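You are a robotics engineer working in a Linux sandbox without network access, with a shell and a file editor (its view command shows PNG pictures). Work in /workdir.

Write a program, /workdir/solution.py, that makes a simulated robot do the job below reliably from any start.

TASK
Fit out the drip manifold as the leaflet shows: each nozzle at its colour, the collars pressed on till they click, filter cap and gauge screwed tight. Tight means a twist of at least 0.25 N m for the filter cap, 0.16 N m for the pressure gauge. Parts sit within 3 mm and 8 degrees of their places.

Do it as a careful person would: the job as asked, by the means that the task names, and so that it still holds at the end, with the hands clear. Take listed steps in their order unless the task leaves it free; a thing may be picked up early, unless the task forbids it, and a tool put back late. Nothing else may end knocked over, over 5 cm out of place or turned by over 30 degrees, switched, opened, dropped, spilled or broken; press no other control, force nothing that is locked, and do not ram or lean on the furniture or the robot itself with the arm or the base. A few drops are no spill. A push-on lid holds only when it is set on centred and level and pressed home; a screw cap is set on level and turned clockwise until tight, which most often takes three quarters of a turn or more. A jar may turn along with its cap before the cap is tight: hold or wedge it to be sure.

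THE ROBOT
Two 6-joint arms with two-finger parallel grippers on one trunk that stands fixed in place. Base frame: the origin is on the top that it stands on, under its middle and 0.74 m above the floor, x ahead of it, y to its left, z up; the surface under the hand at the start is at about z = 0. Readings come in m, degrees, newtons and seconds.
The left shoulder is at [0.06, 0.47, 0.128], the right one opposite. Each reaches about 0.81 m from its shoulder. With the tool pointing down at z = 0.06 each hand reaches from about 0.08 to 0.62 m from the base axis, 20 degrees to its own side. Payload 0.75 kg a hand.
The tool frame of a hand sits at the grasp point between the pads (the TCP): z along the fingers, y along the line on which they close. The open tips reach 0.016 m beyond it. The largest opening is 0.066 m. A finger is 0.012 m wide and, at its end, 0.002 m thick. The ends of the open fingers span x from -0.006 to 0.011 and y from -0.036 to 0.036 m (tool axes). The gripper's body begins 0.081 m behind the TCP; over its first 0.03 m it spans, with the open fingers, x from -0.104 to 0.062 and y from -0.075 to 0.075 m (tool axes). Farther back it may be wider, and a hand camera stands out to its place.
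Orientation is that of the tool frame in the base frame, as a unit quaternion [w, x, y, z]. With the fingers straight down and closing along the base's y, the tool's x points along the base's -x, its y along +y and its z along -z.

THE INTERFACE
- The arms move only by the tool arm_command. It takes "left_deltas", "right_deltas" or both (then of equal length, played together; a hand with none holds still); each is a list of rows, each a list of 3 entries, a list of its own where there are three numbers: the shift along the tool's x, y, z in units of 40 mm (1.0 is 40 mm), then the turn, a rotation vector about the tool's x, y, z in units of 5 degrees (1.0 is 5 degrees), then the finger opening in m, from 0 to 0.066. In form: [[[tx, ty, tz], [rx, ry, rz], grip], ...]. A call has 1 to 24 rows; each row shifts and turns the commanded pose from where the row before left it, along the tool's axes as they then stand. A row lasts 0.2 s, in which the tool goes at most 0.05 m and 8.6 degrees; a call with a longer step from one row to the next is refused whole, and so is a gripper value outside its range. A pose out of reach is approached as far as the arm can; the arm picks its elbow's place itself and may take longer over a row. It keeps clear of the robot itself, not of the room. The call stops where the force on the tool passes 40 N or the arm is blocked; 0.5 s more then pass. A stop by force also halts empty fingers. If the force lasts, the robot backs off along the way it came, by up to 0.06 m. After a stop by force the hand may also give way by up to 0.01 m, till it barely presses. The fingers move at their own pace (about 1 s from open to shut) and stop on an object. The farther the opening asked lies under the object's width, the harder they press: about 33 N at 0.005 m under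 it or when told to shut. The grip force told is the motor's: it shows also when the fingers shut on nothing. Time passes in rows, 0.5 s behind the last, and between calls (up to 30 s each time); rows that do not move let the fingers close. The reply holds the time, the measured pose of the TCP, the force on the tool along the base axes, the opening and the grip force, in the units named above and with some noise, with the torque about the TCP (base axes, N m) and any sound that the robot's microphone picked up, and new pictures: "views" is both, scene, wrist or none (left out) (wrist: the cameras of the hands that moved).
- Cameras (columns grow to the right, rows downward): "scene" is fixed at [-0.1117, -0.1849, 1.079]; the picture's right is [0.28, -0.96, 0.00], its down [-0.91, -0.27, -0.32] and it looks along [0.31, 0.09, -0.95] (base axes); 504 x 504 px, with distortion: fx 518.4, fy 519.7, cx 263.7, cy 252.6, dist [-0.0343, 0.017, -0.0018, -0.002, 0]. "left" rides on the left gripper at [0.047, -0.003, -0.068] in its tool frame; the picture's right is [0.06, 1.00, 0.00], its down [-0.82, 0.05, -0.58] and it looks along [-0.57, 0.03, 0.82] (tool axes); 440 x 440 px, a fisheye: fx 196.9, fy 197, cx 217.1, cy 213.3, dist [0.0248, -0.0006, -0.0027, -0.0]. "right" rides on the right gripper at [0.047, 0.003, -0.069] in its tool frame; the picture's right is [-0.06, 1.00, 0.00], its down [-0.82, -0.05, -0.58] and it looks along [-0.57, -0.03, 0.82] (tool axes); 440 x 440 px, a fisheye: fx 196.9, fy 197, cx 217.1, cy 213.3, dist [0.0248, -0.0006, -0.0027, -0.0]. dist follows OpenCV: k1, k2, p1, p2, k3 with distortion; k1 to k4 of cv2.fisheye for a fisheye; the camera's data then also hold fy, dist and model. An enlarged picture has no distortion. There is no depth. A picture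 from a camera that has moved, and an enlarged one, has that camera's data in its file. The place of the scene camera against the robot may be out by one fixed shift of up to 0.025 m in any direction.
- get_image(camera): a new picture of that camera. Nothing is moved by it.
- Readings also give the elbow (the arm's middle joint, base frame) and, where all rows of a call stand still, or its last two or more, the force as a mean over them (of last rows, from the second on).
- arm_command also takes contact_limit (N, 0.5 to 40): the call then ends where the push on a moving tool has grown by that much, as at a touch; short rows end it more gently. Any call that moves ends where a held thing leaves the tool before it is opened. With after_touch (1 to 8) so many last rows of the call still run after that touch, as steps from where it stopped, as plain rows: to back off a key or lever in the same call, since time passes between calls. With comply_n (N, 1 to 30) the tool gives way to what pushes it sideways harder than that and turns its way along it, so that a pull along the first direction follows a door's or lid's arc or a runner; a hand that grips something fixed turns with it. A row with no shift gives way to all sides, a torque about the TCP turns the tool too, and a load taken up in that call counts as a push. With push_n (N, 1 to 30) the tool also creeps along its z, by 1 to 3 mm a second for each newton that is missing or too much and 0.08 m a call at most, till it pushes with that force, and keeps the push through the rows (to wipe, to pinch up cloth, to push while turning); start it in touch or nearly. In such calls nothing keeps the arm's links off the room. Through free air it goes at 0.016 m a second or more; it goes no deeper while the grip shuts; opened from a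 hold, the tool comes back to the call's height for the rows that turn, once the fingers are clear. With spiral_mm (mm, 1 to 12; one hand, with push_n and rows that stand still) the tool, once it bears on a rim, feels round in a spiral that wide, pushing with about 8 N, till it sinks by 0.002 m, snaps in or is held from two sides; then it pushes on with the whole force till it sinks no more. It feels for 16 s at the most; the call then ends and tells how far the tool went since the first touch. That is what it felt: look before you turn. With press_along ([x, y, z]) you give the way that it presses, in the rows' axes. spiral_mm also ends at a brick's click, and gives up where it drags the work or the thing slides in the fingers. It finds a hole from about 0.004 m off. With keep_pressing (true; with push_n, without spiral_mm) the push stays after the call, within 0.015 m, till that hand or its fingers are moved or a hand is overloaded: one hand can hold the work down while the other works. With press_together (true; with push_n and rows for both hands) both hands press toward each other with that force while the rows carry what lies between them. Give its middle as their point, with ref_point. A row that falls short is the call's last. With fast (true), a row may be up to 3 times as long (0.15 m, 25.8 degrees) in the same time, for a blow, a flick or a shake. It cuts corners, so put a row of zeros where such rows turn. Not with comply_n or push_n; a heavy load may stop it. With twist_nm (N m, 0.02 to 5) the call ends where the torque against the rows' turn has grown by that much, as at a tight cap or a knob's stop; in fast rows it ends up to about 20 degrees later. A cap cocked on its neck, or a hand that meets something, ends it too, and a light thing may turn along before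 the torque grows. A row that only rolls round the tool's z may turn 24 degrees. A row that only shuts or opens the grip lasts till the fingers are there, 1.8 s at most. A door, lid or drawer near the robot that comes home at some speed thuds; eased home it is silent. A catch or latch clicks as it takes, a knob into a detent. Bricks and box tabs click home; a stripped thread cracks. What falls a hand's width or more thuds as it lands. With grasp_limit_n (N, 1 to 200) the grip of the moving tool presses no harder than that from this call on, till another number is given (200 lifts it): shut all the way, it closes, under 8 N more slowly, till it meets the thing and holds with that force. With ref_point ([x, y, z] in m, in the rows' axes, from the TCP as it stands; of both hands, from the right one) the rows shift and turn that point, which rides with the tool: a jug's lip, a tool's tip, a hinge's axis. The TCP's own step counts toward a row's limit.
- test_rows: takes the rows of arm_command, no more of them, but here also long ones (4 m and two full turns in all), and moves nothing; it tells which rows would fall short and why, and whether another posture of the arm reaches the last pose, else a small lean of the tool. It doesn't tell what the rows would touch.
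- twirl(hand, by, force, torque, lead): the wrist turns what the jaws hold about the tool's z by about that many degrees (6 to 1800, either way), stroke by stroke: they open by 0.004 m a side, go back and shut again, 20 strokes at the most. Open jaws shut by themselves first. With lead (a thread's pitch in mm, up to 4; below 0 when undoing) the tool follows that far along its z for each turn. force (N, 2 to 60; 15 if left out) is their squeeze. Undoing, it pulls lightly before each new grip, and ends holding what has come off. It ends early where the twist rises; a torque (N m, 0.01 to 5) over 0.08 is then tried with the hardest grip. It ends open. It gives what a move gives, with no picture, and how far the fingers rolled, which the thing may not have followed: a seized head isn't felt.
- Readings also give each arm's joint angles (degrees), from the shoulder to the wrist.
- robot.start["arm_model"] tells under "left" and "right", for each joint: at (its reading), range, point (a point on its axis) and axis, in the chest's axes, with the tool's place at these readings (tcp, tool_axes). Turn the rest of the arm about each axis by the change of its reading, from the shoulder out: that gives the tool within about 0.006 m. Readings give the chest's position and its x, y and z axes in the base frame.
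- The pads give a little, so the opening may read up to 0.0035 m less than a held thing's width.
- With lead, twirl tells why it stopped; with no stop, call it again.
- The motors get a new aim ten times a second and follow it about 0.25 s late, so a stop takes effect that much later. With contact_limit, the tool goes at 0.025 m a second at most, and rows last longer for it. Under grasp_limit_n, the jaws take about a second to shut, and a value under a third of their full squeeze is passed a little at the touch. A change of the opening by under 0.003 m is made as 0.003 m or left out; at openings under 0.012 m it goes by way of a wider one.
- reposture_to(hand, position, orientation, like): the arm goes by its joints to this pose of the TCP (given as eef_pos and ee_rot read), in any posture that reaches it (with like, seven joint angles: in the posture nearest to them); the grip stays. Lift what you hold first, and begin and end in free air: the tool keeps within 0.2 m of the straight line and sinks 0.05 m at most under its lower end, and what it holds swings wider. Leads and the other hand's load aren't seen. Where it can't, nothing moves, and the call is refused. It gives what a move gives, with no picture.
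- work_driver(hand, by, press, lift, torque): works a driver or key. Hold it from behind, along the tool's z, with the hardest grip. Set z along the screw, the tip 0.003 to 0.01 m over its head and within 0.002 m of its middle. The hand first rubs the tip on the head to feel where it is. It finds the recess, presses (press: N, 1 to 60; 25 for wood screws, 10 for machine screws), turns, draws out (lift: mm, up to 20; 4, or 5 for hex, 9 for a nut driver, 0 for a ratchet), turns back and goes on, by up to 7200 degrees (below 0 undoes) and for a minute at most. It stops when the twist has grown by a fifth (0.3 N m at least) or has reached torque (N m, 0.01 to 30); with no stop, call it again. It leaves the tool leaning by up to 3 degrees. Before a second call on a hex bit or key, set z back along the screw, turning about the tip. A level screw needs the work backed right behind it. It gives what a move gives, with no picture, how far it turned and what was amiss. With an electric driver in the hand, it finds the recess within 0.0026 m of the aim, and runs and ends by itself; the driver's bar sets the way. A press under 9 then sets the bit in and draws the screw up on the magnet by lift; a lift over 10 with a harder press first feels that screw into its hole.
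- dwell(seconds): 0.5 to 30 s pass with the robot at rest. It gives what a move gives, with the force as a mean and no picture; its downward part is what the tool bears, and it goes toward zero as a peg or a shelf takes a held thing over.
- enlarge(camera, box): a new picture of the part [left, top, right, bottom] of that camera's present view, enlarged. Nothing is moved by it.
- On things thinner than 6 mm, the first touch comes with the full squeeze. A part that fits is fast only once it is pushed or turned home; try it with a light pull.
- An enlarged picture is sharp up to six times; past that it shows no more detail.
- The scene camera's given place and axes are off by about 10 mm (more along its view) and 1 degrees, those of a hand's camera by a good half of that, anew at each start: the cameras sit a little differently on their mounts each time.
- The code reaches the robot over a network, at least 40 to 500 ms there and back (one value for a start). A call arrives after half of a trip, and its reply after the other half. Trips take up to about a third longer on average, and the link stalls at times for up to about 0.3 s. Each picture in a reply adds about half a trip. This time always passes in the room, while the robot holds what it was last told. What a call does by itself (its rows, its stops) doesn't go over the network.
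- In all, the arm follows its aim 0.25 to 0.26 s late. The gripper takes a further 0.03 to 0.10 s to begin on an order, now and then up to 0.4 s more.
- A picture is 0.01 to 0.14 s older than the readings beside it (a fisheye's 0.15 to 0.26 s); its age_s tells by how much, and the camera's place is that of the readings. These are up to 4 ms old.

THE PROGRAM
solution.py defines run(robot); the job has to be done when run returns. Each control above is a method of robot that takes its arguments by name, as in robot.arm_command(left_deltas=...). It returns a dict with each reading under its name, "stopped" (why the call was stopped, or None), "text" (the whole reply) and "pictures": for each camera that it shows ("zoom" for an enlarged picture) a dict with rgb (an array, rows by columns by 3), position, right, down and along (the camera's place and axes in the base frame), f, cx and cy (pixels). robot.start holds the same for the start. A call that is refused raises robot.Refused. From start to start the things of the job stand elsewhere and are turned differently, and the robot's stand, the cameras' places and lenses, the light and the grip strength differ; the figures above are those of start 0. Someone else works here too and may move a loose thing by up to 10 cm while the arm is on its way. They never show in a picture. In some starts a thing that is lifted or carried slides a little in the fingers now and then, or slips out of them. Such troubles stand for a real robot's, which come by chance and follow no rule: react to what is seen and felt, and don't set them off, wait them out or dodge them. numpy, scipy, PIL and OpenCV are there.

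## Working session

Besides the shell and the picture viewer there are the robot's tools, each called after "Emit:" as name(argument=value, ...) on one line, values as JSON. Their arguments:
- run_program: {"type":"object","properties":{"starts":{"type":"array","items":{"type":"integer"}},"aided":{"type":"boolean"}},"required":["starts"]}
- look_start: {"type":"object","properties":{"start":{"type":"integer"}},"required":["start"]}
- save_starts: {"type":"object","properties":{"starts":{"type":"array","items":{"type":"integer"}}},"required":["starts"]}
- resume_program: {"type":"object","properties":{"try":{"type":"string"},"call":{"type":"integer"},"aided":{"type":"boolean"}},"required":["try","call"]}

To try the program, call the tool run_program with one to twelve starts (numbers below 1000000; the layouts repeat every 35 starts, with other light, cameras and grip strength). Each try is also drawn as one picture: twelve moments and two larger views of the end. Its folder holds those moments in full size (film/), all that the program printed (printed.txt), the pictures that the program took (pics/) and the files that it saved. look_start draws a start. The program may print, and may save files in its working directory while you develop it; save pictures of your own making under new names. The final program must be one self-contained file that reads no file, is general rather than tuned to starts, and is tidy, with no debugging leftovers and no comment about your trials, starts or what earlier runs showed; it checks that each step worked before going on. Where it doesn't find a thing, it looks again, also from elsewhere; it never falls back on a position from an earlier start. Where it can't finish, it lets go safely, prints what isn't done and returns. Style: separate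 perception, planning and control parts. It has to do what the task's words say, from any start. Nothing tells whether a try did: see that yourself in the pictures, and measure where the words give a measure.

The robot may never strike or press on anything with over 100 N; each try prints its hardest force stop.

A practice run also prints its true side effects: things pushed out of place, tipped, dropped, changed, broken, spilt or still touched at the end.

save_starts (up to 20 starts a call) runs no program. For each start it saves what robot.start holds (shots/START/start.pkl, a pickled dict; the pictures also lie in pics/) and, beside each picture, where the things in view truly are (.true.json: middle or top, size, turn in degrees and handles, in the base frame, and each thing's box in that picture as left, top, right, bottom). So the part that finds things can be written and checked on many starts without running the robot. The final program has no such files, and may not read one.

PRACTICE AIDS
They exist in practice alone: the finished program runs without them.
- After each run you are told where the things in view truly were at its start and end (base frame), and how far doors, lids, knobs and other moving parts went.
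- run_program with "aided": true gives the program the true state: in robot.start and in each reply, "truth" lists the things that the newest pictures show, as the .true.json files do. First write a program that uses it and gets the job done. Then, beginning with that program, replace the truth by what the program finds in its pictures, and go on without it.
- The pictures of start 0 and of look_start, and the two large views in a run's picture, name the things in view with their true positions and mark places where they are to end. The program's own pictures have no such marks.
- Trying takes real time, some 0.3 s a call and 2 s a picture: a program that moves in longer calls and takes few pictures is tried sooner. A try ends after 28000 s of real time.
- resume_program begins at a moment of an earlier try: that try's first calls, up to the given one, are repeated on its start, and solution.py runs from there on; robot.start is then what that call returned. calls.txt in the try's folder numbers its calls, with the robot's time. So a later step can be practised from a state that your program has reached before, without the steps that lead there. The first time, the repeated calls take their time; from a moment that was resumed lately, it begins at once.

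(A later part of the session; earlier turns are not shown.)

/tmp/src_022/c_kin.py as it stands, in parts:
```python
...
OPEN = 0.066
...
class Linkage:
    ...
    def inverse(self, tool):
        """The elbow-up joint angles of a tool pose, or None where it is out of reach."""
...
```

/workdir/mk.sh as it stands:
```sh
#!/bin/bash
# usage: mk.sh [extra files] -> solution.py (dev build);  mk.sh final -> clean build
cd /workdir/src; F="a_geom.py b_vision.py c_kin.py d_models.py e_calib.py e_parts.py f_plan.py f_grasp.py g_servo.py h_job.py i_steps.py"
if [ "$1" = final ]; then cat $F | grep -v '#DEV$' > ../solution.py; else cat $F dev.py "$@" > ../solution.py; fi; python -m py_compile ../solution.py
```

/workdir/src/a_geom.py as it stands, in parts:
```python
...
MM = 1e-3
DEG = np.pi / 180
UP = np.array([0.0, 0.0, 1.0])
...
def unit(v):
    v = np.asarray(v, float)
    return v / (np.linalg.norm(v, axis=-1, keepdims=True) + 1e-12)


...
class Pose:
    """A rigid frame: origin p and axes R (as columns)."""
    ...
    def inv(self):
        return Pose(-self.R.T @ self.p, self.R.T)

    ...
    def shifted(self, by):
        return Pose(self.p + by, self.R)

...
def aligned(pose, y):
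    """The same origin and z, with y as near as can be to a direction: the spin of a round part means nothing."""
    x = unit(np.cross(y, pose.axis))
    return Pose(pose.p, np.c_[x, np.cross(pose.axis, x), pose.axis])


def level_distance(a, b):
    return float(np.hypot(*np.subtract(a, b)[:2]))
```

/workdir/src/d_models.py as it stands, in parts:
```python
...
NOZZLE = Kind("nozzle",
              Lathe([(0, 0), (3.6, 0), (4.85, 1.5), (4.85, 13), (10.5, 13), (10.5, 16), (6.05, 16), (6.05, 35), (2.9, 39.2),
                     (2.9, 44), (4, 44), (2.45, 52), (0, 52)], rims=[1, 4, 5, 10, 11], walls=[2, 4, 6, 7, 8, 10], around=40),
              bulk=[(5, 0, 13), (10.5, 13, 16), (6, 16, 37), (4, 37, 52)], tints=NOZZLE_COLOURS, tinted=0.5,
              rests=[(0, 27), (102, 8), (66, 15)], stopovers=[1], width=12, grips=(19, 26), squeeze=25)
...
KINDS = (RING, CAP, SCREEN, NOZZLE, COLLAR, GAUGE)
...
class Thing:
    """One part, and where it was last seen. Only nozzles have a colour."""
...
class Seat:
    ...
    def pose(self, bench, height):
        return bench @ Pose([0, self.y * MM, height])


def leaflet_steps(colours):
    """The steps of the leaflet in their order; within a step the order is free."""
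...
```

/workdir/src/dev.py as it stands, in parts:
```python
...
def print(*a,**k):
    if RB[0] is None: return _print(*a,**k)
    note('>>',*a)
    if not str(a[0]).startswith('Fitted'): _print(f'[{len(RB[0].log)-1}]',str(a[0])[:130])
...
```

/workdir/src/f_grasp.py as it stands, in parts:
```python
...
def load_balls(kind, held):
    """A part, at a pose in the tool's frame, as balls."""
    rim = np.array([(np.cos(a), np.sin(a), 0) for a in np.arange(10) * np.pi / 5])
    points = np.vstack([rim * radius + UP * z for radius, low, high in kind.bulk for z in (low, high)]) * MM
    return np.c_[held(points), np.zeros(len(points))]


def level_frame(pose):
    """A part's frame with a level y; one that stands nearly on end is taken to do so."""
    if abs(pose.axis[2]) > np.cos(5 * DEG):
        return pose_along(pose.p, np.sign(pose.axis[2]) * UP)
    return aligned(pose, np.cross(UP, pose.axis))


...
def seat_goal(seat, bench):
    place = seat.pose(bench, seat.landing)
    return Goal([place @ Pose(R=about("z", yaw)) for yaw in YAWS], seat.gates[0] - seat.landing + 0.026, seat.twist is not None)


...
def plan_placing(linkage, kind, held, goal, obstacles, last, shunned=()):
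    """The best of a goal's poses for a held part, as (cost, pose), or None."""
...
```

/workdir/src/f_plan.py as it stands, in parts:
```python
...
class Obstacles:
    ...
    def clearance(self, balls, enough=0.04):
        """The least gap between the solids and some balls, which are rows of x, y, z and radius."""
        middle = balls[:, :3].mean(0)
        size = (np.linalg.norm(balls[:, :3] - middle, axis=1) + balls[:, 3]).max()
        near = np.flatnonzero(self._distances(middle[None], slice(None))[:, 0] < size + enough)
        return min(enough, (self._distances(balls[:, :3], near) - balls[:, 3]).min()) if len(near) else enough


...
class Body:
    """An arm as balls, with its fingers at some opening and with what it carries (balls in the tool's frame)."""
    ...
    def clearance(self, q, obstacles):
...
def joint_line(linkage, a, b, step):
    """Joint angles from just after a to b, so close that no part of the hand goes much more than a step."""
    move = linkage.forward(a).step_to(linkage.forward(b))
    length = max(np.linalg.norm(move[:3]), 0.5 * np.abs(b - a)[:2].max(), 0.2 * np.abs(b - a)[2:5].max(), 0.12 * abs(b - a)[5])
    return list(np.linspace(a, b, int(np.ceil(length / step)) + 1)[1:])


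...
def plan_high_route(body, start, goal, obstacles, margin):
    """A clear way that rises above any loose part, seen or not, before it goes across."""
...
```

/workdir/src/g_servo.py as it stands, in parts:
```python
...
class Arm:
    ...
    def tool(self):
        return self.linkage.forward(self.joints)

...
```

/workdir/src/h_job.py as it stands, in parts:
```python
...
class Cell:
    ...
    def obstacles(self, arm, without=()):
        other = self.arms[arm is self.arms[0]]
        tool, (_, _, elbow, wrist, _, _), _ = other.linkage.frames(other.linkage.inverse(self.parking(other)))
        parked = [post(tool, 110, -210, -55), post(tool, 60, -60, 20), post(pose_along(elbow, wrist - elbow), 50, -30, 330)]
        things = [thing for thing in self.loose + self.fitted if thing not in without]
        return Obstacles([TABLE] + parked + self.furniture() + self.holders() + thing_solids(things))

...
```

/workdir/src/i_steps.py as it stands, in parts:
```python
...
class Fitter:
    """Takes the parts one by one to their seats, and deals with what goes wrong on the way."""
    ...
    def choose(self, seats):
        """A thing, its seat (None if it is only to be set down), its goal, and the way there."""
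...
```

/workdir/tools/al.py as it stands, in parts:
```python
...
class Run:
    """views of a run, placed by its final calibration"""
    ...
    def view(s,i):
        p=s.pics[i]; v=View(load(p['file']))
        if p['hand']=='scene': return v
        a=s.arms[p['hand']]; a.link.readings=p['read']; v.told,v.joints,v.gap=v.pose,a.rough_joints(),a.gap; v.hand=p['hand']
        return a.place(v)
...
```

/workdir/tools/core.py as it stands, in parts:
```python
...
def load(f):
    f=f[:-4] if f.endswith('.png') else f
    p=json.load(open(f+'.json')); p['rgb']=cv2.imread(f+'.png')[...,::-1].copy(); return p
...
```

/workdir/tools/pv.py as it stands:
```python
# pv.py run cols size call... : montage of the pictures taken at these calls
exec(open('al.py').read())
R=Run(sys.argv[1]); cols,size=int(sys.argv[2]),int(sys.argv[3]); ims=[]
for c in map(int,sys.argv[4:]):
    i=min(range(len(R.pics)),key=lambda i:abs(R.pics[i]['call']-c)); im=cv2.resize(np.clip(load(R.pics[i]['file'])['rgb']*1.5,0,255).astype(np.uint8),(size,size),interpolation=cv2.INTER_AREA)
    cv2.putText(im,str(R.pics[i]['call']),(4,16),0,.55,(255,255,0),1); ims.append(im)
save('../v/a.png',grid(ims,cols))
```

```bash
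cd /workdir && grep -v "held\|bench\|gap\|pick miss\|press\|snap\|on seat" runs/026_start0/trace.txt | cut -c1-200
```

```text
[1] == lock collar at outlet 1 right [417.05 -67.17   8.32] 0.07 lean 0.00
[3] recognise lock collar 0.85 145 0.94 [417.87 -66.91   7.95] 0.29
[14] >> Trying again: the green nozzle at outlet 1 is gone
[21] sink 5.9(0.3,-0) 1.1(1.0,-1) -1.1(0.8,1)
[27] recognise nozzle 0.68 176 0.88 [429.23 163.47   5.88] 103.23
[27] == None left [429.23 163.47   5.88] 103.23 lean 108.00
[32] recognise nozzle 0.86 179 0.67 [429.77 164.5    7.63] 102.87
[51] sink 5.6(1.0,1) 2.2(0.8,0) -0.0(0.6,0)
[53] == green nozzle at outlet 1 left [169.02 130.8    8.57] 100.70 lean 72.00
[55] recognise nozzle 0.85 171 0.61 [169.23 131.72   6.87] 102.66
[70] sink 8.2(0.6,-1) 5.2(0.7,-1) 0.3(1.1,-0)
[73] >> Fitted: green nozzle at outlet 1
[73] == lock collar at outlet 1 left [170.53  26.73   6.89] 0.26 lean 0.00
[75] recognise lock collar 0.84 142 0.95 [171.14  27.2    7.73] 0.29
[94] sink 32.8(1.6,-0) 28.2(1.3,-1) 21.1(1.1,0) 12.5(2.2,-2) 3.9(1.2,-1) -0.7(0.4,-0)
[99] >> Fitted: lock collar at outlet 1
[99] == lock collar at outlet 2 right [ 447.73 -196.12    7.73] 0.29 lean 0.00
[103] recognise lock collar 0.86 146 0.94 [ 448.2  -195.58    8.11] 0.26
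[122] sink 34.4(0.3,0) 30.2(0.2,-1) 26.0(0.6,1) 21.3(0.5,0) 13.9(0.6,-1) 7.9(0.7,-0) 2.4(0.3,1) 0.7(0.2,1)
[129] >> Fitted: lock collar at outlet 2
[129] == lock collar at outlet 3 right [ 423.05 -268.91    8.81] 0.19 lean 0.00
[131] recognise lock collar 0.85 144 0.88 [ 423.69 -268.64    7.66] 0.42
[155] sink 32.4(1.4,-1) 29.8(0.6,0) 27.9(0.8,1) 25.6(0.4,0) 23.5(0.9,1) 18.9(1.2,-0) 12.4(1.2,0) 7.6(0.2,-0) 4.2(0.8,0) 1.6(0.1,-0) 1.1(0.5,0) -0.2(0.5,-2)
[160] >> Fitted: lock collar at outlet 3
[160] == lock collar at outlet 4 right [ 480.64 -329.11    7.99] 0.10 lean 0.00
[162] recognise lock collar 0.84 145 0.89 [ 481.16 -328.33    8.  ] 0.35
[180] sink 33.4(1.2,0) 28.7(1.0,-2) 24.5(0.3,-1) 17.8(1.1,1) 9.1(0.6,0) 2.8(1.0,1) -0.3(0.6,1)
[185] >> Fitted: lock collar at outlet 4
[185] == lock collar at outlet 5 right [ 405.03 -469.77    8.24] 0.19 lean 0.00
[187] recognise lock collar 0.88 144 0.78 [ 405.93 -469.99    7.74] 0.58
[207] sink 31.9(1.1,-1) 28.4(0.3,-1) 25.4(0.3,-1) 21.8(0.0,-1) 16.2(0.3,-0) 9.6(1.0,-1) 3.2(0.7,0) -0.3(0.5,-1)
[212] >> Fitted: lock collar at outlet 5
[215] recognise lock collar 0.85 140 1.00 [ 81.12 -65.34  14.82] 90.03
[215] == lock collar at outlet 6 right [ 81.12 -65.34  14.82] 90.03 lean 48.00
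[217] recognise lock collar 0.76 146 0.84 [ 81.72 -65.84  14.29] 88.97
[237] sink 32.7(0.1,0) 29.1(0.2,0) 24.6(0.6,1) 19.6(0.8,0) 14.0(0.3,0) 8.1(0.1,0) 7.5(0.2,12) o4.0(1.1,-0) -0.1(1.0,3)
[244] >> Fitted: lock collar at outlet 6
[245] >> []
[245] cpu 26.39
```

```bash
cd /workdir && ./mk.sh && rm -rf /tmp/src_027 && cp -r src /tmp/src_027
```

```text
(no output)
```

Emit:
run_program(starts=[4,8,10,11,13,16], aided=true)

```text
start 4: the program ran to its end; ended at 1678 s after 710 calls; force stops 0; side effects: none; picture: runs/027_start4/film.png
truly, at the start (base frame, m): green nozzle middle [0.181, -0.35, 0.029], turned -88.0 degrees; red nozzle middle [0.309, -0.267, 0.026], turned 96.0 degrees; red nozzle middle [0.229, -0.305, 0.029], turned -88.0 degrees; yellow nozzle middle [0.183, -0.391, 0.029], turned -88.0 degrees; green nozzle middle [0.231, -0.347, 0.029], turned -88.0 degrees; yellow nozzle middle [0.34, -0.36, 0.026], turned 19.0 degrees; filter screen middle [0.179, 0.287, 0.031], turned -72.0 degrees; sealing ring middle [0.458, 0.335, 0.019], turned -116.0 degrees; lock collar middle [0.423, -0.074, 0.008], turned 79.0 degrees; lock collar middle [0.421, -0.135, 0.008], turned -86.0 degrees; lock collar middle [0.429, -0.218, 0.008], turned -79.0 degrees; lock collar middle [0.566, -0.283, 0.008], turned 58.0 degrees; lock collar middle [0.375, -0.304, 0.008], turned 147.0 degrees; lock collar middle [0.491, -0.299, 0.008], turned -19.0 degrees; filter cap middle [0.294, 0.32, 0.024], turned 70.0 degrees; pressure gauge middle [0.419, 0.233, 0.025], turned -20.0 degrees
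truly, at the end (base frame, m): green nozzle middle [0.31, -0.159, 0.087], turned -101.0 degrees; red nozzle middle [0.31, -0.021, 0.087], turned 112.0 degrees; red nozzle middle [0.31, -0.068, 0.087], turned -79.0 degrees; yellow nozzle middle [0.31, -0.205, 0.087], turned -96.0 degrees; green nozzle middle [0.31, 0.025, 0.087], turned 71.0 degrees; yellow nozzle middle [0.31, -0.113, 0.087], turned 44.0 degrees; filter screen middle [0.31, 0.165, 0.085], turned -79.0 degrees; sealing ring middle [0.309, 0.164, 0.078], turned -149.0 degrees; lock collar middle [0.31, 0.025, 0.073], turned 102.0 degrees; lock collar middle [0.31, -0.021, 0.073], turned -62.0 degrees; lock collar middle [0.31, -0.067, 0.073], turned -53.0 degrees; lock collar middle [0.31, -0.113, 0.073], turned 101.0 degrees; lock collar middle [0.31, -0.205, 0.073], turned 173.0 degrees; lock collar middle [0.31, -0.159, 0.073], turned 25.0 degrees; filter cap middle [0.31, 0.165, 0.104], turned -9.0 degrees; pressure gauge middle [0.31, 0.088, 0.083], turned -48.0 degrees
[710] The manifold is fitted out.

start 8: the program ran to its end; ended at 1364 s after 601 calls; force stops 0; side effects: none; picture: runs/027_start8/film.png
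truly, at the start (base frame, m): green nozzle middle [0.239, -0.365, 0.026], turned -165.0 degrees; red nozzle middle [0.128, -0.275, 0.026], turned -158.0 degrees; red nozzle middle [0.402, -0.262, 0.008], turned 3.0 degrees; yellow nozzle middle [0.115, -0.315, 0.026], turned 88.0 degrees; green nozzle middle [0.345, -0.355, 0.029], turned -90.0 degrees; yellow nozzle middle [0.233, -0.452, 0.026], turned -166.0 degrees; filter screen middle [0.283, 0.405, 0.031], turned 128.0 degrees; sealing ring middle [0.465, 0.34, 0.019], turned -114.0 degrees; lock collar middle [0.413, 0.034, 0.008], turned 125.0 degrees; lock collar middle [0.444, -0.122, 0.008], turned -63.0 degrees; lock collar middle [0.454, -0.184, 0.008], turned 144.0 degrees; lock collar middle [0.438, -0.248, 0.008], turned -111.0 degrees; lock collar middle [0.512, -0.309, 0.008], turned -146.0 degrees; lock collar middle [0.578, -0.375, 0.008], turned -30.0 degrees; filter cap middle [0.177, 0.198, 0.024], turned 57.0 degrees; pressure gauge middle [0.435, 0.169, 0.017], turned 37.0 degrees
truly, at the end (base frame, m): green nozzle middle [0.31, -0.159, 0.087], turned -146.0 degrees; red nozzle middle [0.31, -0.021, 0.087], turned -87.0 degrees; red nozzle middle [0.31, -0.067, 0.087], turned 169.0 degrees; yellow nozzle middle [0.31, -0.113, 0.087], turned 79.0 degrees; green nozzle middle [0.31, 0.025, 0.087], turned -48.0 degrees; yellow nozzle middle [0.31, -0.205, 0.087], turned -123.0 degrees; sealing ring middle [0.311, 0.166, 0.078], turned -155.0 degrees; lock collar middle [0.31, 0.025, 0.073], turned 120.0 degrees; lock collar middle [0.31, -0.021, 0.073], turned -44.0 degrees; lock collar middle [0.31, -0.067, 0.073], turned 165.0 degrees; lock collar middle [0.31, -0.113, 0.073],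 turned -73.0 degrees; lock collar middle [0.31, -0.159, 0.073], turned -96.0 degrees; lock collar middle [0.31, -0.205, 0.073], turned 10.0 degrees; filter cap middle [0.31, 0.165, 0.104], turned 77.0 degrees; pressure gauge middle [0.31, 0.088, 0.083], turned 26.0 degrees; nozzle block middle [0.32, -0.355, 0.008], turned -90.0 degrees
[199] Trying again: a pressure gauge is no longer where it was
[601] The manifold is fitted out.

start 10: the program ran to its end; ended at 1360 s after 665 calls; force stops 0; side effects: none; picture: runs/027_start10/film.png
truly, at the start (base frame, m): green nozzle middle [0.214, -0.373, 0.029], turned -105.0 degrees; red nozzle middle [0.305, -0.316, 0.008], turned -179.0 degrees; red nozzle middle [0.273, -0.346, 0.029], turned -105.0 degrees; yellow nozzle middle [0.203, -0.414, 0.029], turned -105.0 degrees; green nozzle middle [0.338, -0.405, 0.008], turned -111.0 degrees; yellow nozzle middle [0.362, -0.369, 0.026], turned 83.0 degrees; filter screen middle [0.241, 0.325, 0.031], turned -10.0 degrees; sealing ring middle [0.414, 0.389, 0.019], turned -122.0 degrees; lock collar middle [0.422, -0.055, 0.008], turned -9.0 degrees; lock collar middle [0.414, -0.16, 0.008], turned 7.0 degrees; lock collar middle [0.415, -0.211, 0.008], turned -104.0 degrees; lock collar middle [0.423, -0.263, 0.008], turned 1.0 degrees; lock collar middle [0.515, -0.379, 0.008], turned -69.0 degrees; lock collar middle [0.46, -0.455, 0.008], turned 69.0 degrees; filter cap middle [0.102, 0.297, 0.024], turned 146.0 degrees; pressure gauge middle [0.563, 0.252, 0.017], turned 28.0 degrees
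truly, at the end (base frame, m): yellow nozzle middle [0.31, -0.205, 0.087], turned -94.0 degrees; green nozzle middle [0.31, -0.159, 0.087], turned 96.0 degrees; filter screen middle [0.31, 0.165, 0.085], turned -23.0 degrees; sealing ring middle [0.309, 0.165, 0.078], turned -159.0 degrees; lock collar middle [0.31, 0.025, 0.073], turned -7.0 degrees; lock collar middle [0.31, -0.113, 0.073], turned 33.0 degrees; lock collar middle [0.31, -0.159, 0.073], turned -31.0 degrees; lock collar middle [0.31, -0.205, 0.073], turned 119.0 degrees; filter cap middle [0.31, 0.165, 0.104], turned 174.0 degrees; pressure gauge middle [0.31, 0.088, 0.083], turned 6.0 degrees; parts board middle [0.395, 0.359, 0.009], turned -122.0 degrees; nozzle block middle [0.234, -0.381, 0.008], turned -106.0 degrees
[411] Trying again: no clear way was found
[412] Letting go: there is no place to set the nozzle down
[665] The manifold is fitted out.

start 11: the program ran to its end; ended at 327 s after 143 calls; force stops 0; side effects: none; picture: runs/027_start11/film.png
truly, at the start (base frame, m): green nozzle middle [0.307, -0.398, 0.029], turned -97.0 degrees; red nozzle middle [0.136, -0.265, 0.026], turned 60.0 degrees; red nozzle middle [0.362, -0.362, 0.029], turned -97.0 degrees; yellow nozzle middle [0.246, -0.476, 0.026], turned -55.0 degrees; green nozzle middle [0.357, -0.403, 0.029], turned -97.0 degrees; yellow nozzle middle [0.398, -0.549, 0.026], turned -18.0 degrees; filter screen middle [0.11, 0.024, 0.031], turned -108.0 degrees; sealing ring middle [0.36, 0.322, 0.019], turned -75.0 degrees; lock collar middle [0.395, -0.067, 0.008], turned 23.0 degrees; lock collar middle [0.401, -0.213, 0.008], turned -165.0 degrees; lock collar middle [0.439, -0.293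, 0.008], turned 12.0 degrees; lock collar middle [0.574, -0.36, 0.008], turned 82.0 degrees; lock collar middle [0.446, -0.382, 0.008], turned -86.0 degrees; lock collar middle [0.435, -0.479, 0.008], turned 92.0 degrees; filter cap middle [0.139, 0.331, 0.024], turned -4.0 degrees; pressure gauge middle [0.462, 0.198, 0.017], turned 43.0 degrees
truly, at the end (base frame, m): green nozzle middle [0.307, -0.398, 0.029], turned -97.0 degrees; red nozzle middle [0.136, -0.265, 0.026], turned 60.0 degrees; red nozzle middle [0.362, -0.362, 0.029], turned -97.0 degrees; yellow nozzle middle [0.246, -0.476, 0.026], turned -55.0 degrees; green nozzle middle [0.357, -0.403, 0.029], turned -97.0 degrees; yellow nozzle middle [0.398, -0.549, 0.026], turned -18.0 degrees; filter screen middle [0.31, 0.115, 0.085], turned -79.0 degrees; sealing ring middle [0.452, 0.128, 0.003], turned -88.0 degrees; lock collar middle [0.395, -0.067, 0.008], turned 23.0 degrees; lock collar middle [0.401, -0.213, 0.008], turned -165.0 degrees; lock collar middle [0.439, -0.293, 0.008], turned 12.0 degrees; lock collar middle [0.574, -0.36, 0.008], turned 82.0 degrees; lock collar middle [0.446, -0.382, 0.008], turned -86.0 degrees; lock collar middle [0.435, -0.479, 0.008], turned 92.0 degrees; filter cap middle [0.139, 0.331, 0.024], turned -4.0 degrees; pressure gauge middle [0.462, 0.198, 0.017], turned 43.0 degrees
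[93] Trying again: no clear way was found
[132] Trying again: stopped in row 13 (left hand): the held thing left the tool; the commanded pose is now the measured one
[140] Trying again: no way was found to take a sealing ring to its seat
[141] Trying again: no way was found to take a sealing ring to its seat
[142] Trying again: no way was found to take a sealing ring to its seat
[142] Trying again: no way was found to take a sealing ring to its seat
[142] Trying again: no way was found to take a sealing ring to its seat
[142] Trying again: no way was found to take a sealing ring to its seat
[142] Trying again: no way was found to take a sealing ring to its seat
[142] Trying again: no way was found to take a sealing ring to its seat
[142] Trying again: no way was found to take a sealing ring to its seat
[142] Trying again: no way was found to take a sealing ring to its seat
[142] Trying again: no way was found to take a sealing ring to its seat
[143] Not done: sealing ring, filter cap, pressure gauge, green nozzle at outlet 1, red nozzle at outlet 2, red nozzle at outlet 3, yell

start 13: the program ran to its end; ended at 2361 s after 1042 calls; force stops 0; side effects: none; picture: runs/027_start13/film.png
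truly, at the start (base frame, m): green nozzle middle [0.288, -0.354, 0.029], turned -92.0 degrees; red nozzle middle [0.298, -0.267, 0.015], turned 31.0 degrees; red nozzle middle [0.34, -0.313, 0.029], turned -92.0 degrees; yellow nozzle middle [0.191, -0.397, 0.026], turned 152.0 degrees; green nozzle middle [0.426, -0.348, 0.026], turned -178.0 degrees; yellow nozzle middle [0.382, -0.417, 0.026], turned 143.0 degrees; filter screen middle [0.384, 0.027, 0.031], turned -141.0 degrees; sealing ring middle [0.329, 0.395, 0.019], turned -111.0 degrees; lock collar middle [0.418, -0.037, 0.008], turned 108.0 degrees; lock collar middle [0.427, -0.144, 0.008], turned -111.0 degrees; lock collar middle [0.406, -0.286, 0.008], turned 128.0 degrees; lock collar middle [0.464, -0.298, 0.008], turned 133.0 degrees; lock collar middle [0.546, -0.364, 0.008], turned 118.0 degrees; lock collar middle [0.439, -0.409, 0.008], turned -17.0 degrees; filter cap middle [0.167, 0.101, 0.024], turned -46.0 degrees; pressure gauge middle [0.422, 0.188, 0.017], turned 140.0 degrees
truly, at the end (base frame, m): green nozzle middle [0.288, -0.354, 0.029], turned -92.0 degrees; red nozzle middle [0.298, -0.267, 0.015], turned 31.0 degrees; red nozzle middle [0.34, -0.313, 0.029], turned -92.0 degrees; yellow nozzle middle [0.191, -0.397, 0.026], turned 152.0 degrees; green nozzle middle [0.426, -0.348, 0.026], turned -178.0 degrees; yellow nozzle middle [0.382, -0.417, 0.026], turned 143.0 degrees; filter screen middle [0.31, 0.165, 0.085], turned -143.0 degrees; sealing ring middle [0.31, 0.161, 0.089], turned -152.0 degrees; lock collar middle [0.418, -0.037, 0.008], turned 108.0 degrees; lock collar middle [0.427, -0.144, 0.008], turned -111.0 degrees; lock collar middle [0.406, -0.286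, 0.008], turned 128.0 degrees; lock collar middle [0.464, -0.298, 0.008], turned 133.0 degrees; lock collar middle [0.546, -0.364, 0.008], turned 118.0 degrees; lock collar middle [0.439, -0.409, 0.008], turned -17.0 degrees; filter cap middle [0.167, 0.101, 0.024], turned -46.0 degrees; pressure gauge middle [0.422, 0.188, 0.017], turned 140.0 degrees
[180] Trying again: the sealing ring does not sit as it should
[269] Trying again: no part was found for the sealing ring
[349] Trying again: no part was found for the sealing ring
[427] Trying again: no part was found for the sealing ring
[503] Trying again: no part was found for the sealing ring
[579] Trying again: no part was found for the sealing ring
[656] Trying again: no part was found for the sealing ring
[735] Trying again: no part was found for the sealing ring
[811] Trying again: no part was found for the sealing ring
[887] Trying again: no part was found for the sealing ring
[962] Trying again: no part was found for the sealing ring
[1040] Trying again: no part was found for the sealing ring
[1042] Not done: sealing ring, filter cap, pressure gauge, green nozzle at outlet 1, red nozzle at outlet 2, red nozzle at outlet 3, yell

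start 16: the program ran to its end; ended at 1190 s after 573 calls; force stops 0; side effects: none; picture: runs/027_start16/film.png
truly, at the start (base frame, m): green nozzle middle [0.088, -0.287, 0.026], turned 50.0 degrees; red nozzle middle [0.219, -0.381, 0.029], turned -83.0 degrees; red nozzle middle [0.268, -0.375, 0.029], turned -83.0 degrees; yellow nozzle middle [0.255, -0.53, 0.026], turned -172.0 degrees; green nozzle middle [0.274, -0.416, 0.029], turned -83.0 degrees; yellow nozzle middle [0.279, -0.458, 0.029], turned -83.0 degrees; filter screen middle [0.341, -0.029, 0.031], turned -48.0 degrees; sealing ring middle [0.378, 0.309, 0.019], turned -62.0 degrees; lock collar middle [0.388, -0.131, 0.008], turned -152.0 degrees; lock collar middle [0.385, -0.2, 0.008], turned 14.0 degrees; lock collar middle [0.398, -0.284, 0.008], turned -89.0 degrees; lock collar middle [0.448, -0.339, 0.008], turned 0.0 degrees; lock collar middle [0.35, -0.35, 0.008], turned -173.0 degrees; lock collar middle [0.4, -0.551, 0.008], turned 97.0 degrees; filter cap middle [0.258, 0.391, 0.024], turned 115.0 degrees; pressure gauge middle [0.394, 0.232, 0.025], turned -130.0 degrees
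truly, at the end (base frame, m): green nozzle middle [0.26, -0.025, 0.087], turned 34.0 degrees; red nozzle middle [0.26, -0.117, 0.087], turned -56.0 degrees; red nozzle middle [0.26, -0.071, 0.087], turned -41.0 degrees; yellow nozzle middle [0.259, -0.255, 0.087], turned -102.0 degrees; green nozzle middle [0.26, -0.209, 0.087], turned -34.0 degrees; yellow nozzle middle [0.26, -0.163, 0.087], turned -21.0 degrees; filter screen middle [0.26, 0.115, 0.085], turned -51.0 degrees; sealing ring middle [0.259, 0.115, 0.078], turned -88.0 degrees; lock collar middle [0.26, -0.025, 0.073], turned -131.0 degrees; lock collar middle [0.26, -0.071, 0.073], turned 36.0 degrees; lock collar middle [0.26, -0.117, 0.073], turned -58.0 degrees; lock collar middle [0.26, -0.163, 0.073], turned 48.0 degrees; lock collar middle [0.26, -0.209, 0.073], turned -147.0 degrees; lock collar middle [0.26, -0.255, 0.073], turned 154.0 degrees; filter cap middle [0.26, 0.115, 0.104], turned 75.0 degrees; pressure gauge middle [0.26, 0.038, 0.083], turned -179.0 degrees
[573] The manifold is fitted out.
```

```bash
cd /workdir; awk -F'[][]' '$2>=120 && $2<=200' runs/027_start13/trace.txt | cut -c1-200 | head -34; echo; awk -F'[][]' '$2>=85 && $2<=141' runs/027_start11/trace.txt | cut -c1-200 | head -40
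```

```text
[124] sink 42.3(0.3,1) 38.0(0.7,1) 34.2(0.8,0) 30.8(1.0,2) 23.5(1.6,2) 16.6(1.2,0) 10.3(1.6,1) 3.4(1.4,1) -1.2(1.0,1)
[127] on seat 0.73 138 [ 0.09  0.2   0.24 -0.16 -0.17 -0.02]
[127] >> Fitted: filter screen
[127] == sealing ring left [325.44 392.53  18.04] 0.20 lean 0.00
[129] recognise sealing ring 0.65 157 0.96 [325.79 394.2   17.65] 0.21
[132] pick miss [-0.47  0.67 -0.42] [ 11.   0. 130.  -0.  50. 142.]
[134] gap 5.40 11.1
[137] held 0.69 117 [ 1.16 -0.22 -0.14 -0.46  0.51  0.  ]
[137] bench 0.74 199 [ 0.09 -0.3   0.78]
[146] sink 12.5(1.5,0) 6.7(1.1,-1) 3.4(0.8,0) -0.5(0.3,0)
[149] on seat 0.71 105 [ -0.74  -1.66   3.7    5.98   8.97 -59.89]
[161] sink 14.5(0.4,0) 10.6(0.6,-0) 5.6(0.5,1) 1.7(0.2,0) 1.1(0.9,6)
[162] press 5 [-2.8  2.2  8.6] [306.67 164.06  82.42]
[166] on seat 0.58 122 [ -0.09  -1.41   6.89  15.24  14.66 -89.17]
[175] sink 14.5(0.6,1) 8.3(0.3,1) 2.6(0.7,0) -0.6(0.8,-0)
[176] press 5 [-3.2  2.6 10.9] [306.7  164.08  80.26]
[180] on seat 0.30 107 [-1.42 -0.28  0.49 -1.63  0.46 -0.  ]
[180] >> Trying again: the sealing ring does not sit as it should
[184] recognise sealing ring 0.79 24 1.00 [308.38 156.37  30.84] 13.06
[185] recognise sealing ring 0.22 158 0.06 [341.44  27.68   2.41] 0.03
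[190] recognise sealing ring 0.33 55 0.11 [279.42 -14.28  29.77] 20.67
[191] recognise sealing ring 0.53 27 1.00 [273.28 170.37  18.9 ] 0.02
[192] recognise sealing ring 0.21 185 0.03 [337.84   7.74   3.07] 0.03

[86] block 0.34 200 [524.09  58.74   0.54]
[87] recognise pressure gauge 0.70 158 0.48 [457.72 196.74  16.61] 0.22
[89] block 0.19 200 [500.76 176.43  -0.15]
[90] recognise sealing ring 0.72 192 0.86 [355.01 320.82  17.76] 0.25
[92] block 0.00 163 [235.44 482.27   0.17]
[93] recognise filter cap 0.73 64 0.77 [135.27 329.74  26.09] 0.02
[93] survey 16 missing [] grrygy block True leaflet True
[93] == filter screen left [107.34  22.69  30.38] 0.52 lean 0.00
[93] >> Trying again: no clear way was found
[94] == filter screen left [107.34  22.69  30.38] 0.52 lean 0.00
[97] recognise filter screen 0.75 188 0.55 [106.14  24.28  31.45] 0.15
[100] pick miss [ 0.69 -0.66  0.46] [84. 23. 90.  0. 67. 54.]
[102] gap 29.80 13.0
[105] held 0.82 144 [-0.4  -0.01  1.08  0.11  0.03  0.  ]
[105] bench 0.87 362 [-0.74  1.26  0.13]
[119] sink 42.2(0.8,0) 38.3(0.9,-1) 34.4(0.5,-0) 31.3(1.0,-0) 25.1(0.6,0) 19.0(1.2,0) 13.4(0.9,0) 7.4(0.8,-0) 2.5(1.2,-0) 1.3(0.9,-0) 0.7(1.0,-0)
[122] on seat 0.72 140 [ 0.2  -0.73  0.05 -0.22  0.33 -0.  ]
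[122] >> Fitted: filter screen
[122] == sealing ring left [355.01 320.82  17.76] 0.25 lean 0.00
[124] recognise sealing ring 0.71 151 0.87 [355.28 321.29  17.08] 0.12
[128] pick miss [ 0.47 -0.41  0.97] [ 28.  10. 117.  -0.  53.  59.]
[130] gap 4.10 11.2
[132] !! None stopped in row 13 (left hand): the held thing left the tool; the commanded pose is now the measured one
[132] >> Trying again: stopped in row 13 (left hand): the held thing left the tool; the commanded pose is now the measured one
[138] recognise sealing ring 0.35 74 0.12 [ 297.56 -122.3    30.09] 24.17
[139] recognise sealing ring 0.29 146 0.14 [268.89 -73.42  13.79] 22.73
[140] recognise sealing ring 0.66 195 1.00 [448.36 128.14   1.18] 0.23
[140] >> Trying again: no way was found to take a sealing ring to its seat
[141] >> Trying again: no way was found to take a sealing ring to its seat
```

```bash
cd /workdir/tools && python pv.py 027_start13 4 360 137 149 166 180 && cp ../v/a.png ../v/b.png && python pv.py 027_start11 4 360 85 124 137 140 && python -c "
import cv2,numpy as np
cv2.imwrite('../v/a.png',np.vstack([cv2.imread('../v/b.png'),cv2.imread('../v/a.png')]))"; python - <<'E'
import pickle
L=pickle.load(open('/workdir/runs/027_start13/log.pkl','rb'))
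for i in (137,149,166,180): print(i,[(t['centre'],t['tilt']) for t in L[i][2]['truth'] if 'ring' in t['name']])
E
grep -h "on seat" -B3 ../runs/02[237]_start*/trace.txt | grep -B3 "on seat" | awk '/gap/{g=$3} {print}' >/dev/null; for r in ../runs/02[237]_start*; do echo $(basename $r) $(awk '/== sealing/{c=1} /== filter cap/{c=0} c&&/gap|held|on seat/{$1="";print}' $r/trace.txt | head -5 | tr -s ' '); done | cut -c1-260
```

```text
137 [([0.31, 0.164, 0.145], 0)]
149 [([0.31, 0.161, 0.088], 25)]
166 [([0.31, 0.161, 0.088], 25)]
180 [([0.31, 0.161, 0.089], 25)]
022_start2 gap 3.90 10.5 held 0.66 118 [ 0.24 -0.17 -0. -0.18 -0.13 -0. ] on seat 0.70 98 [ 1.17 -0.08 -1.41 -0.26 -0.15 0. ]
022_start3 gap 5.50 11.3 held 0.63 106 [ 0.18 0.65 2.32 -3.19 -1.16 -0.04] on seat 0.71 93 [-0.35 0.36 1.45 -0.72 -0.39 0.01]
023_start0 gap 5.40 11.4 held 0.57 111 [-0.82 -0.23 0.65 -0.93 -1.85 -0.01] on seat 0.93 103 [ -0.48 0.25 8.51 9.38 19.56 -58.57] on seat 0.67 82 [-0.53 1.57 -1.88 -0.04 -0.38 0. ]
023_start1 gap 4.00 11.2 held 0.57 119 [-0.69 0.68 3.33 -4.24 -4.01 -0.14] on seat 0.79 85 [-0.74 0.04 -1.72 0.59 -0.79 -0. ]
023_start14 gap 5.50 11.4 held 0.67 106 [ 0.12 0.11 -0.09 -0.27 -0.31 -0. ] on seat 0.79 112 [ 0.07 0.88 8.52 6.81 17.4 -59.55] on seat 0.70 82 [-0.43 1.07 -1.2 -0.25 -0.51 -0. ]
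023_start7 gap 5.30 9.2 held 0.65 107 [ 0.75 0.88 2.4 -2.85 -2.12 -0.06] on seat 0.82 56 [-0.2 1.33 -1.73 2.17 -0.11 0.01]
027_start10 gap 5.40 10.9 held 0.56 122 [ 0.69 0.26 1.2 -1.9 -1.33 -0.02] on seat 0.64 105 [ 0.75 0.08 7.89 10.81 7.53 -119.18] on seat 0.79 108 [ 0.36 -0.09 8.34 4.75 15.73 -29.57] on seat 0.74 96 [-0.58 0.34 -1.94 -0.06 -0.38 -0. ]
027_start11 gap 4.10 11.2 !! None stopped in row 13 (left hand): the held thing left the tool; the commanded pose is now the measured one >> Trying again: stopped in row 13 (left hand): the held thing left the tool; the commanded pose is now the measured one
027_start13 gap 5.40 11.1 held 0.69 117 [ 1.16 -0.22 -0.14 -0.46 0.51 0. ] on seat 0.71 105 [ -0.74 -1.66 3.7 5.98 8.97 -59.89] on seat 0.58 122 [ -0.09 -1.41 6.89 15.24 14.66 -89.17] on seat 0.30 107 [-1.42 -0.28 0.49 -1.63 0.46 -0. ]
027_start16 gap 3.70 9.8 held 0.61 112 [-1.35 -0.44 1.42 -2.34 -1.74 -0.02] on seat 0.88 75 [-0.88 0.33 -1.71 2.75 -0.15 -0. ]
027_start4 gap 3.90 11.5 held 0.59 104 [ 0.19 -0.36 0.26 -1.12 -2.72 -0.02] on seat 0.71 104 [-0.31 -0.86 -1.39 0.46 0.41 0.01]
027_start8 gap 5.20 10.9 held 0.72 110 [ 0.23 -0.15 -0.03 -0.1 0.03 0. ] on seat 0.66 104 [ 0.61 0.21 1.5 -1.52 -0.95 -0.02]
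```

View /workdir/v/a.png

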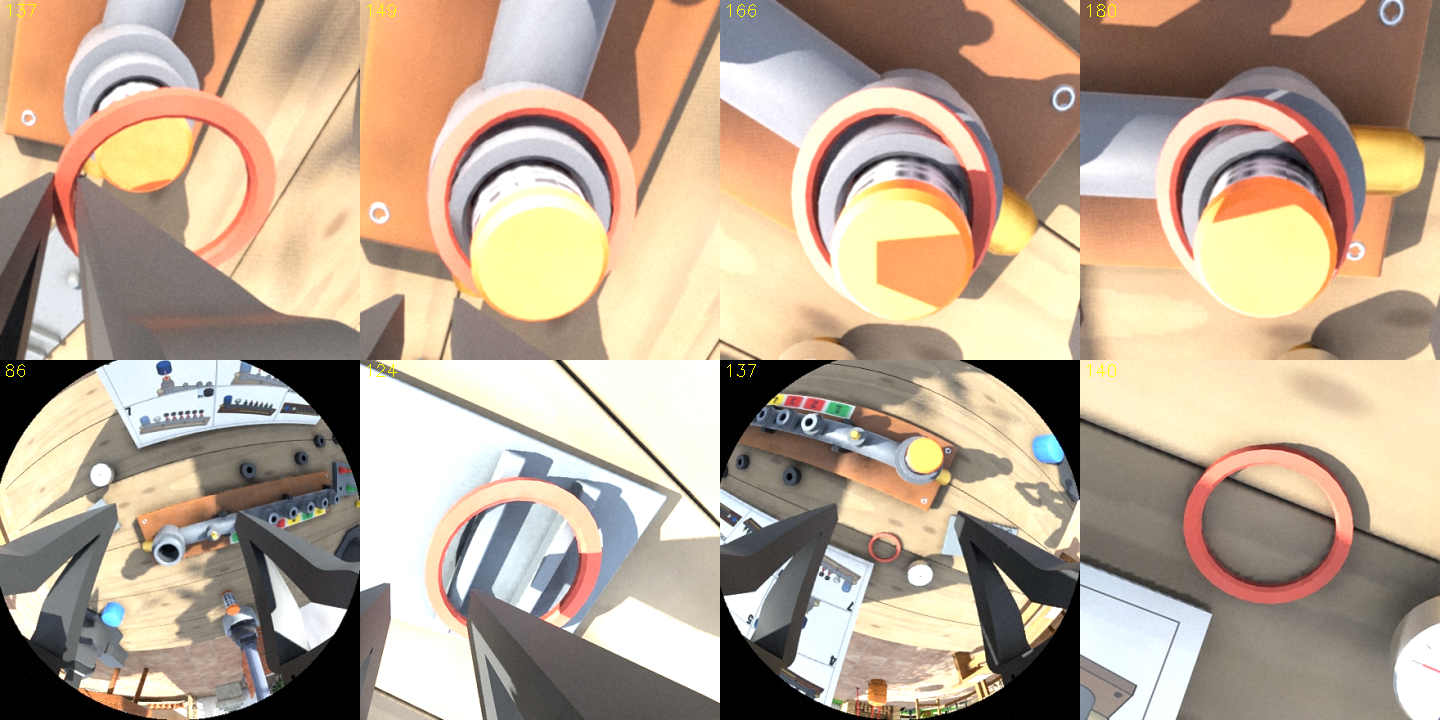

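```bash
cd /workdir && grep -B7 -A9 "no clear way" runs/027_start10/trace.txt | cut -c1-170; echo; grep -B3 -A6 "no longer" runs/027_start8/trace.txt | cut -c1-170; grep -h "gauge" runs/027_start8/trace.txt | head -5| cut -c1-170; grep -h "block 0.[2-9]" runs/027_start*/trace.txt | awk '$3>0.25' | cut -c1-60 | tr '\n' ';'; cd tools; cat > u5.py <<'E'
exec(open('al.py').read())
for d in sorted(glob.glob('../runs/02[237]_start*')):
    R=Run(os.path.basename(d)); tr=open(R.dir+'/trace.txt').read().split('\n'); on=False; out=[]
    for l in tr:
        if '==' in l: on='sealing' in l
        if on and ('on seat' in l or ' held ' in l and 'stopped' not in l):
            c=int(l[1:l.index(']')]); i=[i for i,p in enumerate(R.pics) if p['call']==c][0]; v=R.view(i); t=[t for t in R.pics[i]['truth'] if 'ring' in t['name']]; s=[t for t in R.pics[i]['truth'] if 'screen' in t['name']]
            if ' held ' in l: g=v.tool.R[:2,1]; out.append(f'tool y {g.round(1)}')
            elif t and s: out.append(f"{c}:{((np.array(t[0]['centre'])-[*s[0]['centre'][:2],0])/MM).round()} {t[0]['tilt']}")
    print(os.path.basename(d),' '.join(out))
E
python u5.py
```

```text
[398] sink 19.1(0.4,0) 14.3(0.8,2) 9.5(0.6,2) 7.2(0.5,2) 3.8(0.7,2) 2.1(1.1,2) -0.7(0.6,5)
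[401] on seat 0.78 120 [-0.29 -0.3  -0.79 -0.6   0.05 -0.  ]
[401] >> Fitted: green nozzle at outlet 1
[401] == yellow nozzle at outlet 6 right [ 202.81 -413.91   28.88] 0.07 lean 12.00
[404] recognise nozzle 0.82 152 0.98 [ 201.62 -414.17   29.37] 0.08
[408] pick miss [0.22 0.44 0.97] [  9. -19. 150.   9.  58.  34.]
[410] gap 10.80 22.4
[411] >> Trying again: no clear way was found
[412] >> Letting go: there is no place to set the nozzle down
[418] recognise nozzle 0.82 162 1.00 [ 199.75 -414.79   28.71] 0.13
[418] == yellow nozzle at outlet 6 right [ 199.75 -414.79   28.71] 0.13 lean 12.00
[420] recognise nozzle 0.79 156 1.00 [ 199.39 -414.87   29.36] 0.06
[423] pick miss [ 1.   -0.68 -0.1 ] [  9. -20. 151.   9.  59.  33.]
[425] gap 10.60 21.9
[428] held 0.83 97 [ 0.02  0.37  0.42 -0.57  0.19 -0.12]
[428] bench 0.75 409 [ 0.03 -0.12  0.06]
[436] sink 15.5(1.2,-1) 12.6(1.3,0) 8.9(0.7,0) 5.2(0.4,-0) 1.3(0.3,-1) 0.0(0.3,1)

[197] >> Fitted: filter cap
[197] == pressure gauge left [437.34 164.81  17.05] 0.18 lean 0.00
[199] recognise pressure gauge 0.18 228 0.28 [459.02 167.09  22.55] 84.02
[199] >> Trying again: a pressure gauge is no longer where it was
[203] recognise pressure gauge 0.72 158 0.70 [417.99  69.9   16.89] 0.16
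[203] == pressure gauge left [417.99  69.9   16.89] 0.16 lean 0.00
[205] recognise pressure gauge 0.70 153 0.70 [418.4   69.4   16.68] 0.29
[209] pick miss [ 0.15 -0.79  1.09] [ 48.  42.  62.  -0.  76. 110.]
[211] gap 40.70 17.8
[214] held 0.72 109 [-0.29 -0.01  0.33  0.35 -0.22 -0.  ]
[90] recognise pressure gauge 0.72 147 0.79 [437.34 164.81  17.05] 0.18
[197] == pressure gauge left [437.34 164.81  17.05] 0.18 lean 0.00
[199] recognise pressure gauge 0.18 228 0.28 [459.02 167.09  22.55] 84.02
[199] >> Trying again: a pressure gauge is no longer where it was
[203] recognise pressure gauge 0.72 158 0.70 [417.99  69.9   16.89] 0.16
[67] block 0.43 190 [ 237.94 -378.25    0.34];[74] block 0.26 200 [ 236.62 -380.11    0.41];[86] block 0.54 200 [ 236.47 -381.12    1.07];[94] block 0.27 200 [520.89 137.06  -0.38];[56] block 0.26 73 [ 325.26 -400.24    0.08];[63] block 0.50 200 [ 325.1  -402.63    0.51];[73] block 0.36 124 [ 326.64 -401.34    0.31];[78] block 0.44 190 [ 324.95 -401.53    0.57];[86] block 0.34 200 [524.09  58.74   0.54];[61] block 0.32 126 [ 307.8  -351.31    0.11];[68] block 0.34 152 [ 308.5  -355.61   -0.06];[76] block 0.37 129 [ 309.47 -351.84    0.35];[81] block 0.37 146 [ 307.88 -355.4     0.54];[61] block 0.31 173 [ 246.48 -413.21    0.17];[66] block 0.46 197 [ 248.02 -420.5     0.86];[74] block 0.50 200 [ 247.48 -422.19    0.93];[80] block 0.47 200 [ 246.52 -423.19    0.63];[61] block 0.40 134 [ 203.81 -350.83    0.45];[80] block 0.56 200 [ 202.64 -353.48    0.7 ];[61] block 0.55 152 [ 318.06 -358.98    0.52];[68] block 0.53 200 [ 318.02 -358.2     0.73];[77] block 0.76 158 [ 318.68 -359.58    0.85];[82] block 0.64 152 [ 317.51 -358.97    0.86];022_start2 tool y [-1.   0.2] 142:[ 1. -1. 78.] 0
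022_start3 tool y [-1.   0.2] 145:[-1.  0. 78.] 0
023_start0 tool y [-1.  -0.2] 142:[ 0. -1. 88.] 17 155:[-1.  1. 78.] 0
023_start1 tool y [-1.  0.] 138:[-1.  0. 78.] 0
023_start14 tool y [-0.4  0.9] 140:[ 1.  0. 87.] 18 155:[-1.  0. 78.] 0
023_start7 tool y [-1. -0.] 144:[ 0.  1. 78.] 0
027_start10 tool y [0.2 1. ] 152:[ 0.  0. 88.] 16 167:[ 0.  0. 88.] 16 182:[-1.  0. 78.] 0
027_start11 
027_start13 tool y [-1.  -0.2] 149:[ 0. -4. 88.] 25 166:[ 0. -4. 88.] 25 180:[ 0. -4. 89.] 25
027_start16 tool y [-0.9  0.3] 135:[-1.  0. 78.] 0
027_start4 tool y [0.2 1. ] 145:[-1. -1. 78.] 0
027_start8 tool y [-1.  -0.2] 142:[ 1.  1. 78.] 0
```

```bash
cd /workdir/tools && cat >> al.py <<'E'
def state(run,call,at_call=None):
    """cell and steps at a handle_one of a run, with the readings of at_call"""
    R=Run(run); X=R.extra['states'][call]; c=R.cell; Q=lambda p:p and Pose(*p)
    c.bench,c.leaflet,c.block=Q(X['bench']),Q(X['leaflet']),Q(X['block'])
    c.loose,c.fitted=([Thing(KINDS[k],Q(p),col) for k,p,col in X[n]] for n in('loose','fitted'))
    c.link.readings=[d for n,k,d in R.log[:(at_call or call)+1] if 'left_eef_pos' in d][-1]; c.active=R.arms.get(X['active'])
    steps=leaflet_steps(R.extra['colours'])
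    for s in sum(steps,[]): s.thing=next((t for t in c.fitted if t.kind is s.kind and abs(c.bench.inv(t.pose.p)[1]-s.y*MM)<.01),None)
    return R,c,steps
E
cat > u6.py <<'E'
exec(open('al.py').read())
R,c,steps=state('027_start10',401,411); arm=c.arms[1]; F=Fitter(c,steps)
th=min(c.loose,key=lambda t:level_distance(t.middle,[.202,-.414,0])); c.loose.remove(th)
held=aligned(arm.tool.inv@th.pose.shifted(.03*UP),[0,1,0]); seat=steps[4][5]; goal=seat_goal(seat,c.bench)
pl=plan_placing(arm.linkage,NOZZLE,held,goal,c.obstacles(arm),arm.joints); tool=(pl[1]@held.inv).shifted(goal.rise*UP)
b=Body(arm.linkage,arm.gap,load_balls(NOZZLE,held)); O=c.obstacles(arm); g=arm.linkage.inverse(tool)
print(arm.joints/DEG,g/DEG,b.clearance(arm.joints,O),b.clearance(g,O))
for rise in (0,.02,.04,.08):
  print(rise,[ (lambda q:None if q is None else round(b.clearance(q,O)/MM))(arm.linkage.inverse(arm.tool.shifted(rise*UP+o*unit((arm.tool.p-arm.linkage.shoulder)*[1,1,0])))) for o in (0,.02,.05,.1)])
t=time.time(); print(plan_high_route(b,arm.joints,g,O,.02) is not None,time.time()-t)
print([round(b.clearance(q,O)/MM) for q in joint_line(arm.linkage,arm.joints,g,.015)])
t=time.time(); [b.clearance(g,O) for _ in range(200)]; print((time.time()-t)/200)
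R,c,steps=state('027_start11',93); arm=c.arms[0]; F=Fitter(c,steps); print(c.active.side,arm.joints/DEG,Body(arm.linkage,OPEN).clearance(arm.joints,c.obstacles(arm)),c.block.p)
th,seat,goal,(_,gr,arm)=F.choose(steps[0]); tool=level_frame(th.pose)@gr.pose@Pose(-(gr.back+.015)*UP); g=arm.linkage.inverse(tool); b=Body(arm.linkage,OPEN); O=c.obstacles(arm)
print(g/DEG,b.clearance(g,O),Body(arm.linkage,gr.opening).clearance(g,O),[round(b.clearance(q,O)/MM) for q in joint_line(arm.linkage,arm.joints,g,.015)])
E
python u6.py
```

```text
[  8.76 -24.04 147.49   8.15  66.15  34.2 ] [41.22  8.98 97.94  8.03 82.14 39.78] 0.0076200062399616915 0.025999999999989736
0 [8, 10, 16, 18]
0.02 [6, 8, 12, 33]
0.04 [3, 6, 10, 27]
0.08 [1, 2, 7, 19]
False 0.5083861351013184
[7, 6, 5, 5, 6, 8, 11, 15, 20, 26, 32, 39, 40, 40, 40, 40, 32, 26, 25, 26]
0.0011465442180633545
left [  79.49  -54.42  128.28   -9.6    94.25 -142.04] 0.03836835944829021 [ 0.33 -0.4   0.  ]
[83.54 20.71 85.89  0.   73.41 53.54] 0.015076379008199876 0.015076379008199876 [40, 40, 40, 40, 40, 40, 40, 40, 40, 40, 40, 40, 40, 40, 40, 40, 40, 40, 40, 40, 40, 40, 40, 40, 40, 38, 36, 37, 40, 40, 40, 33, 22, 13, 7, 6, 0, -2, 0, 3, 5, 8, 12, 15]
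```

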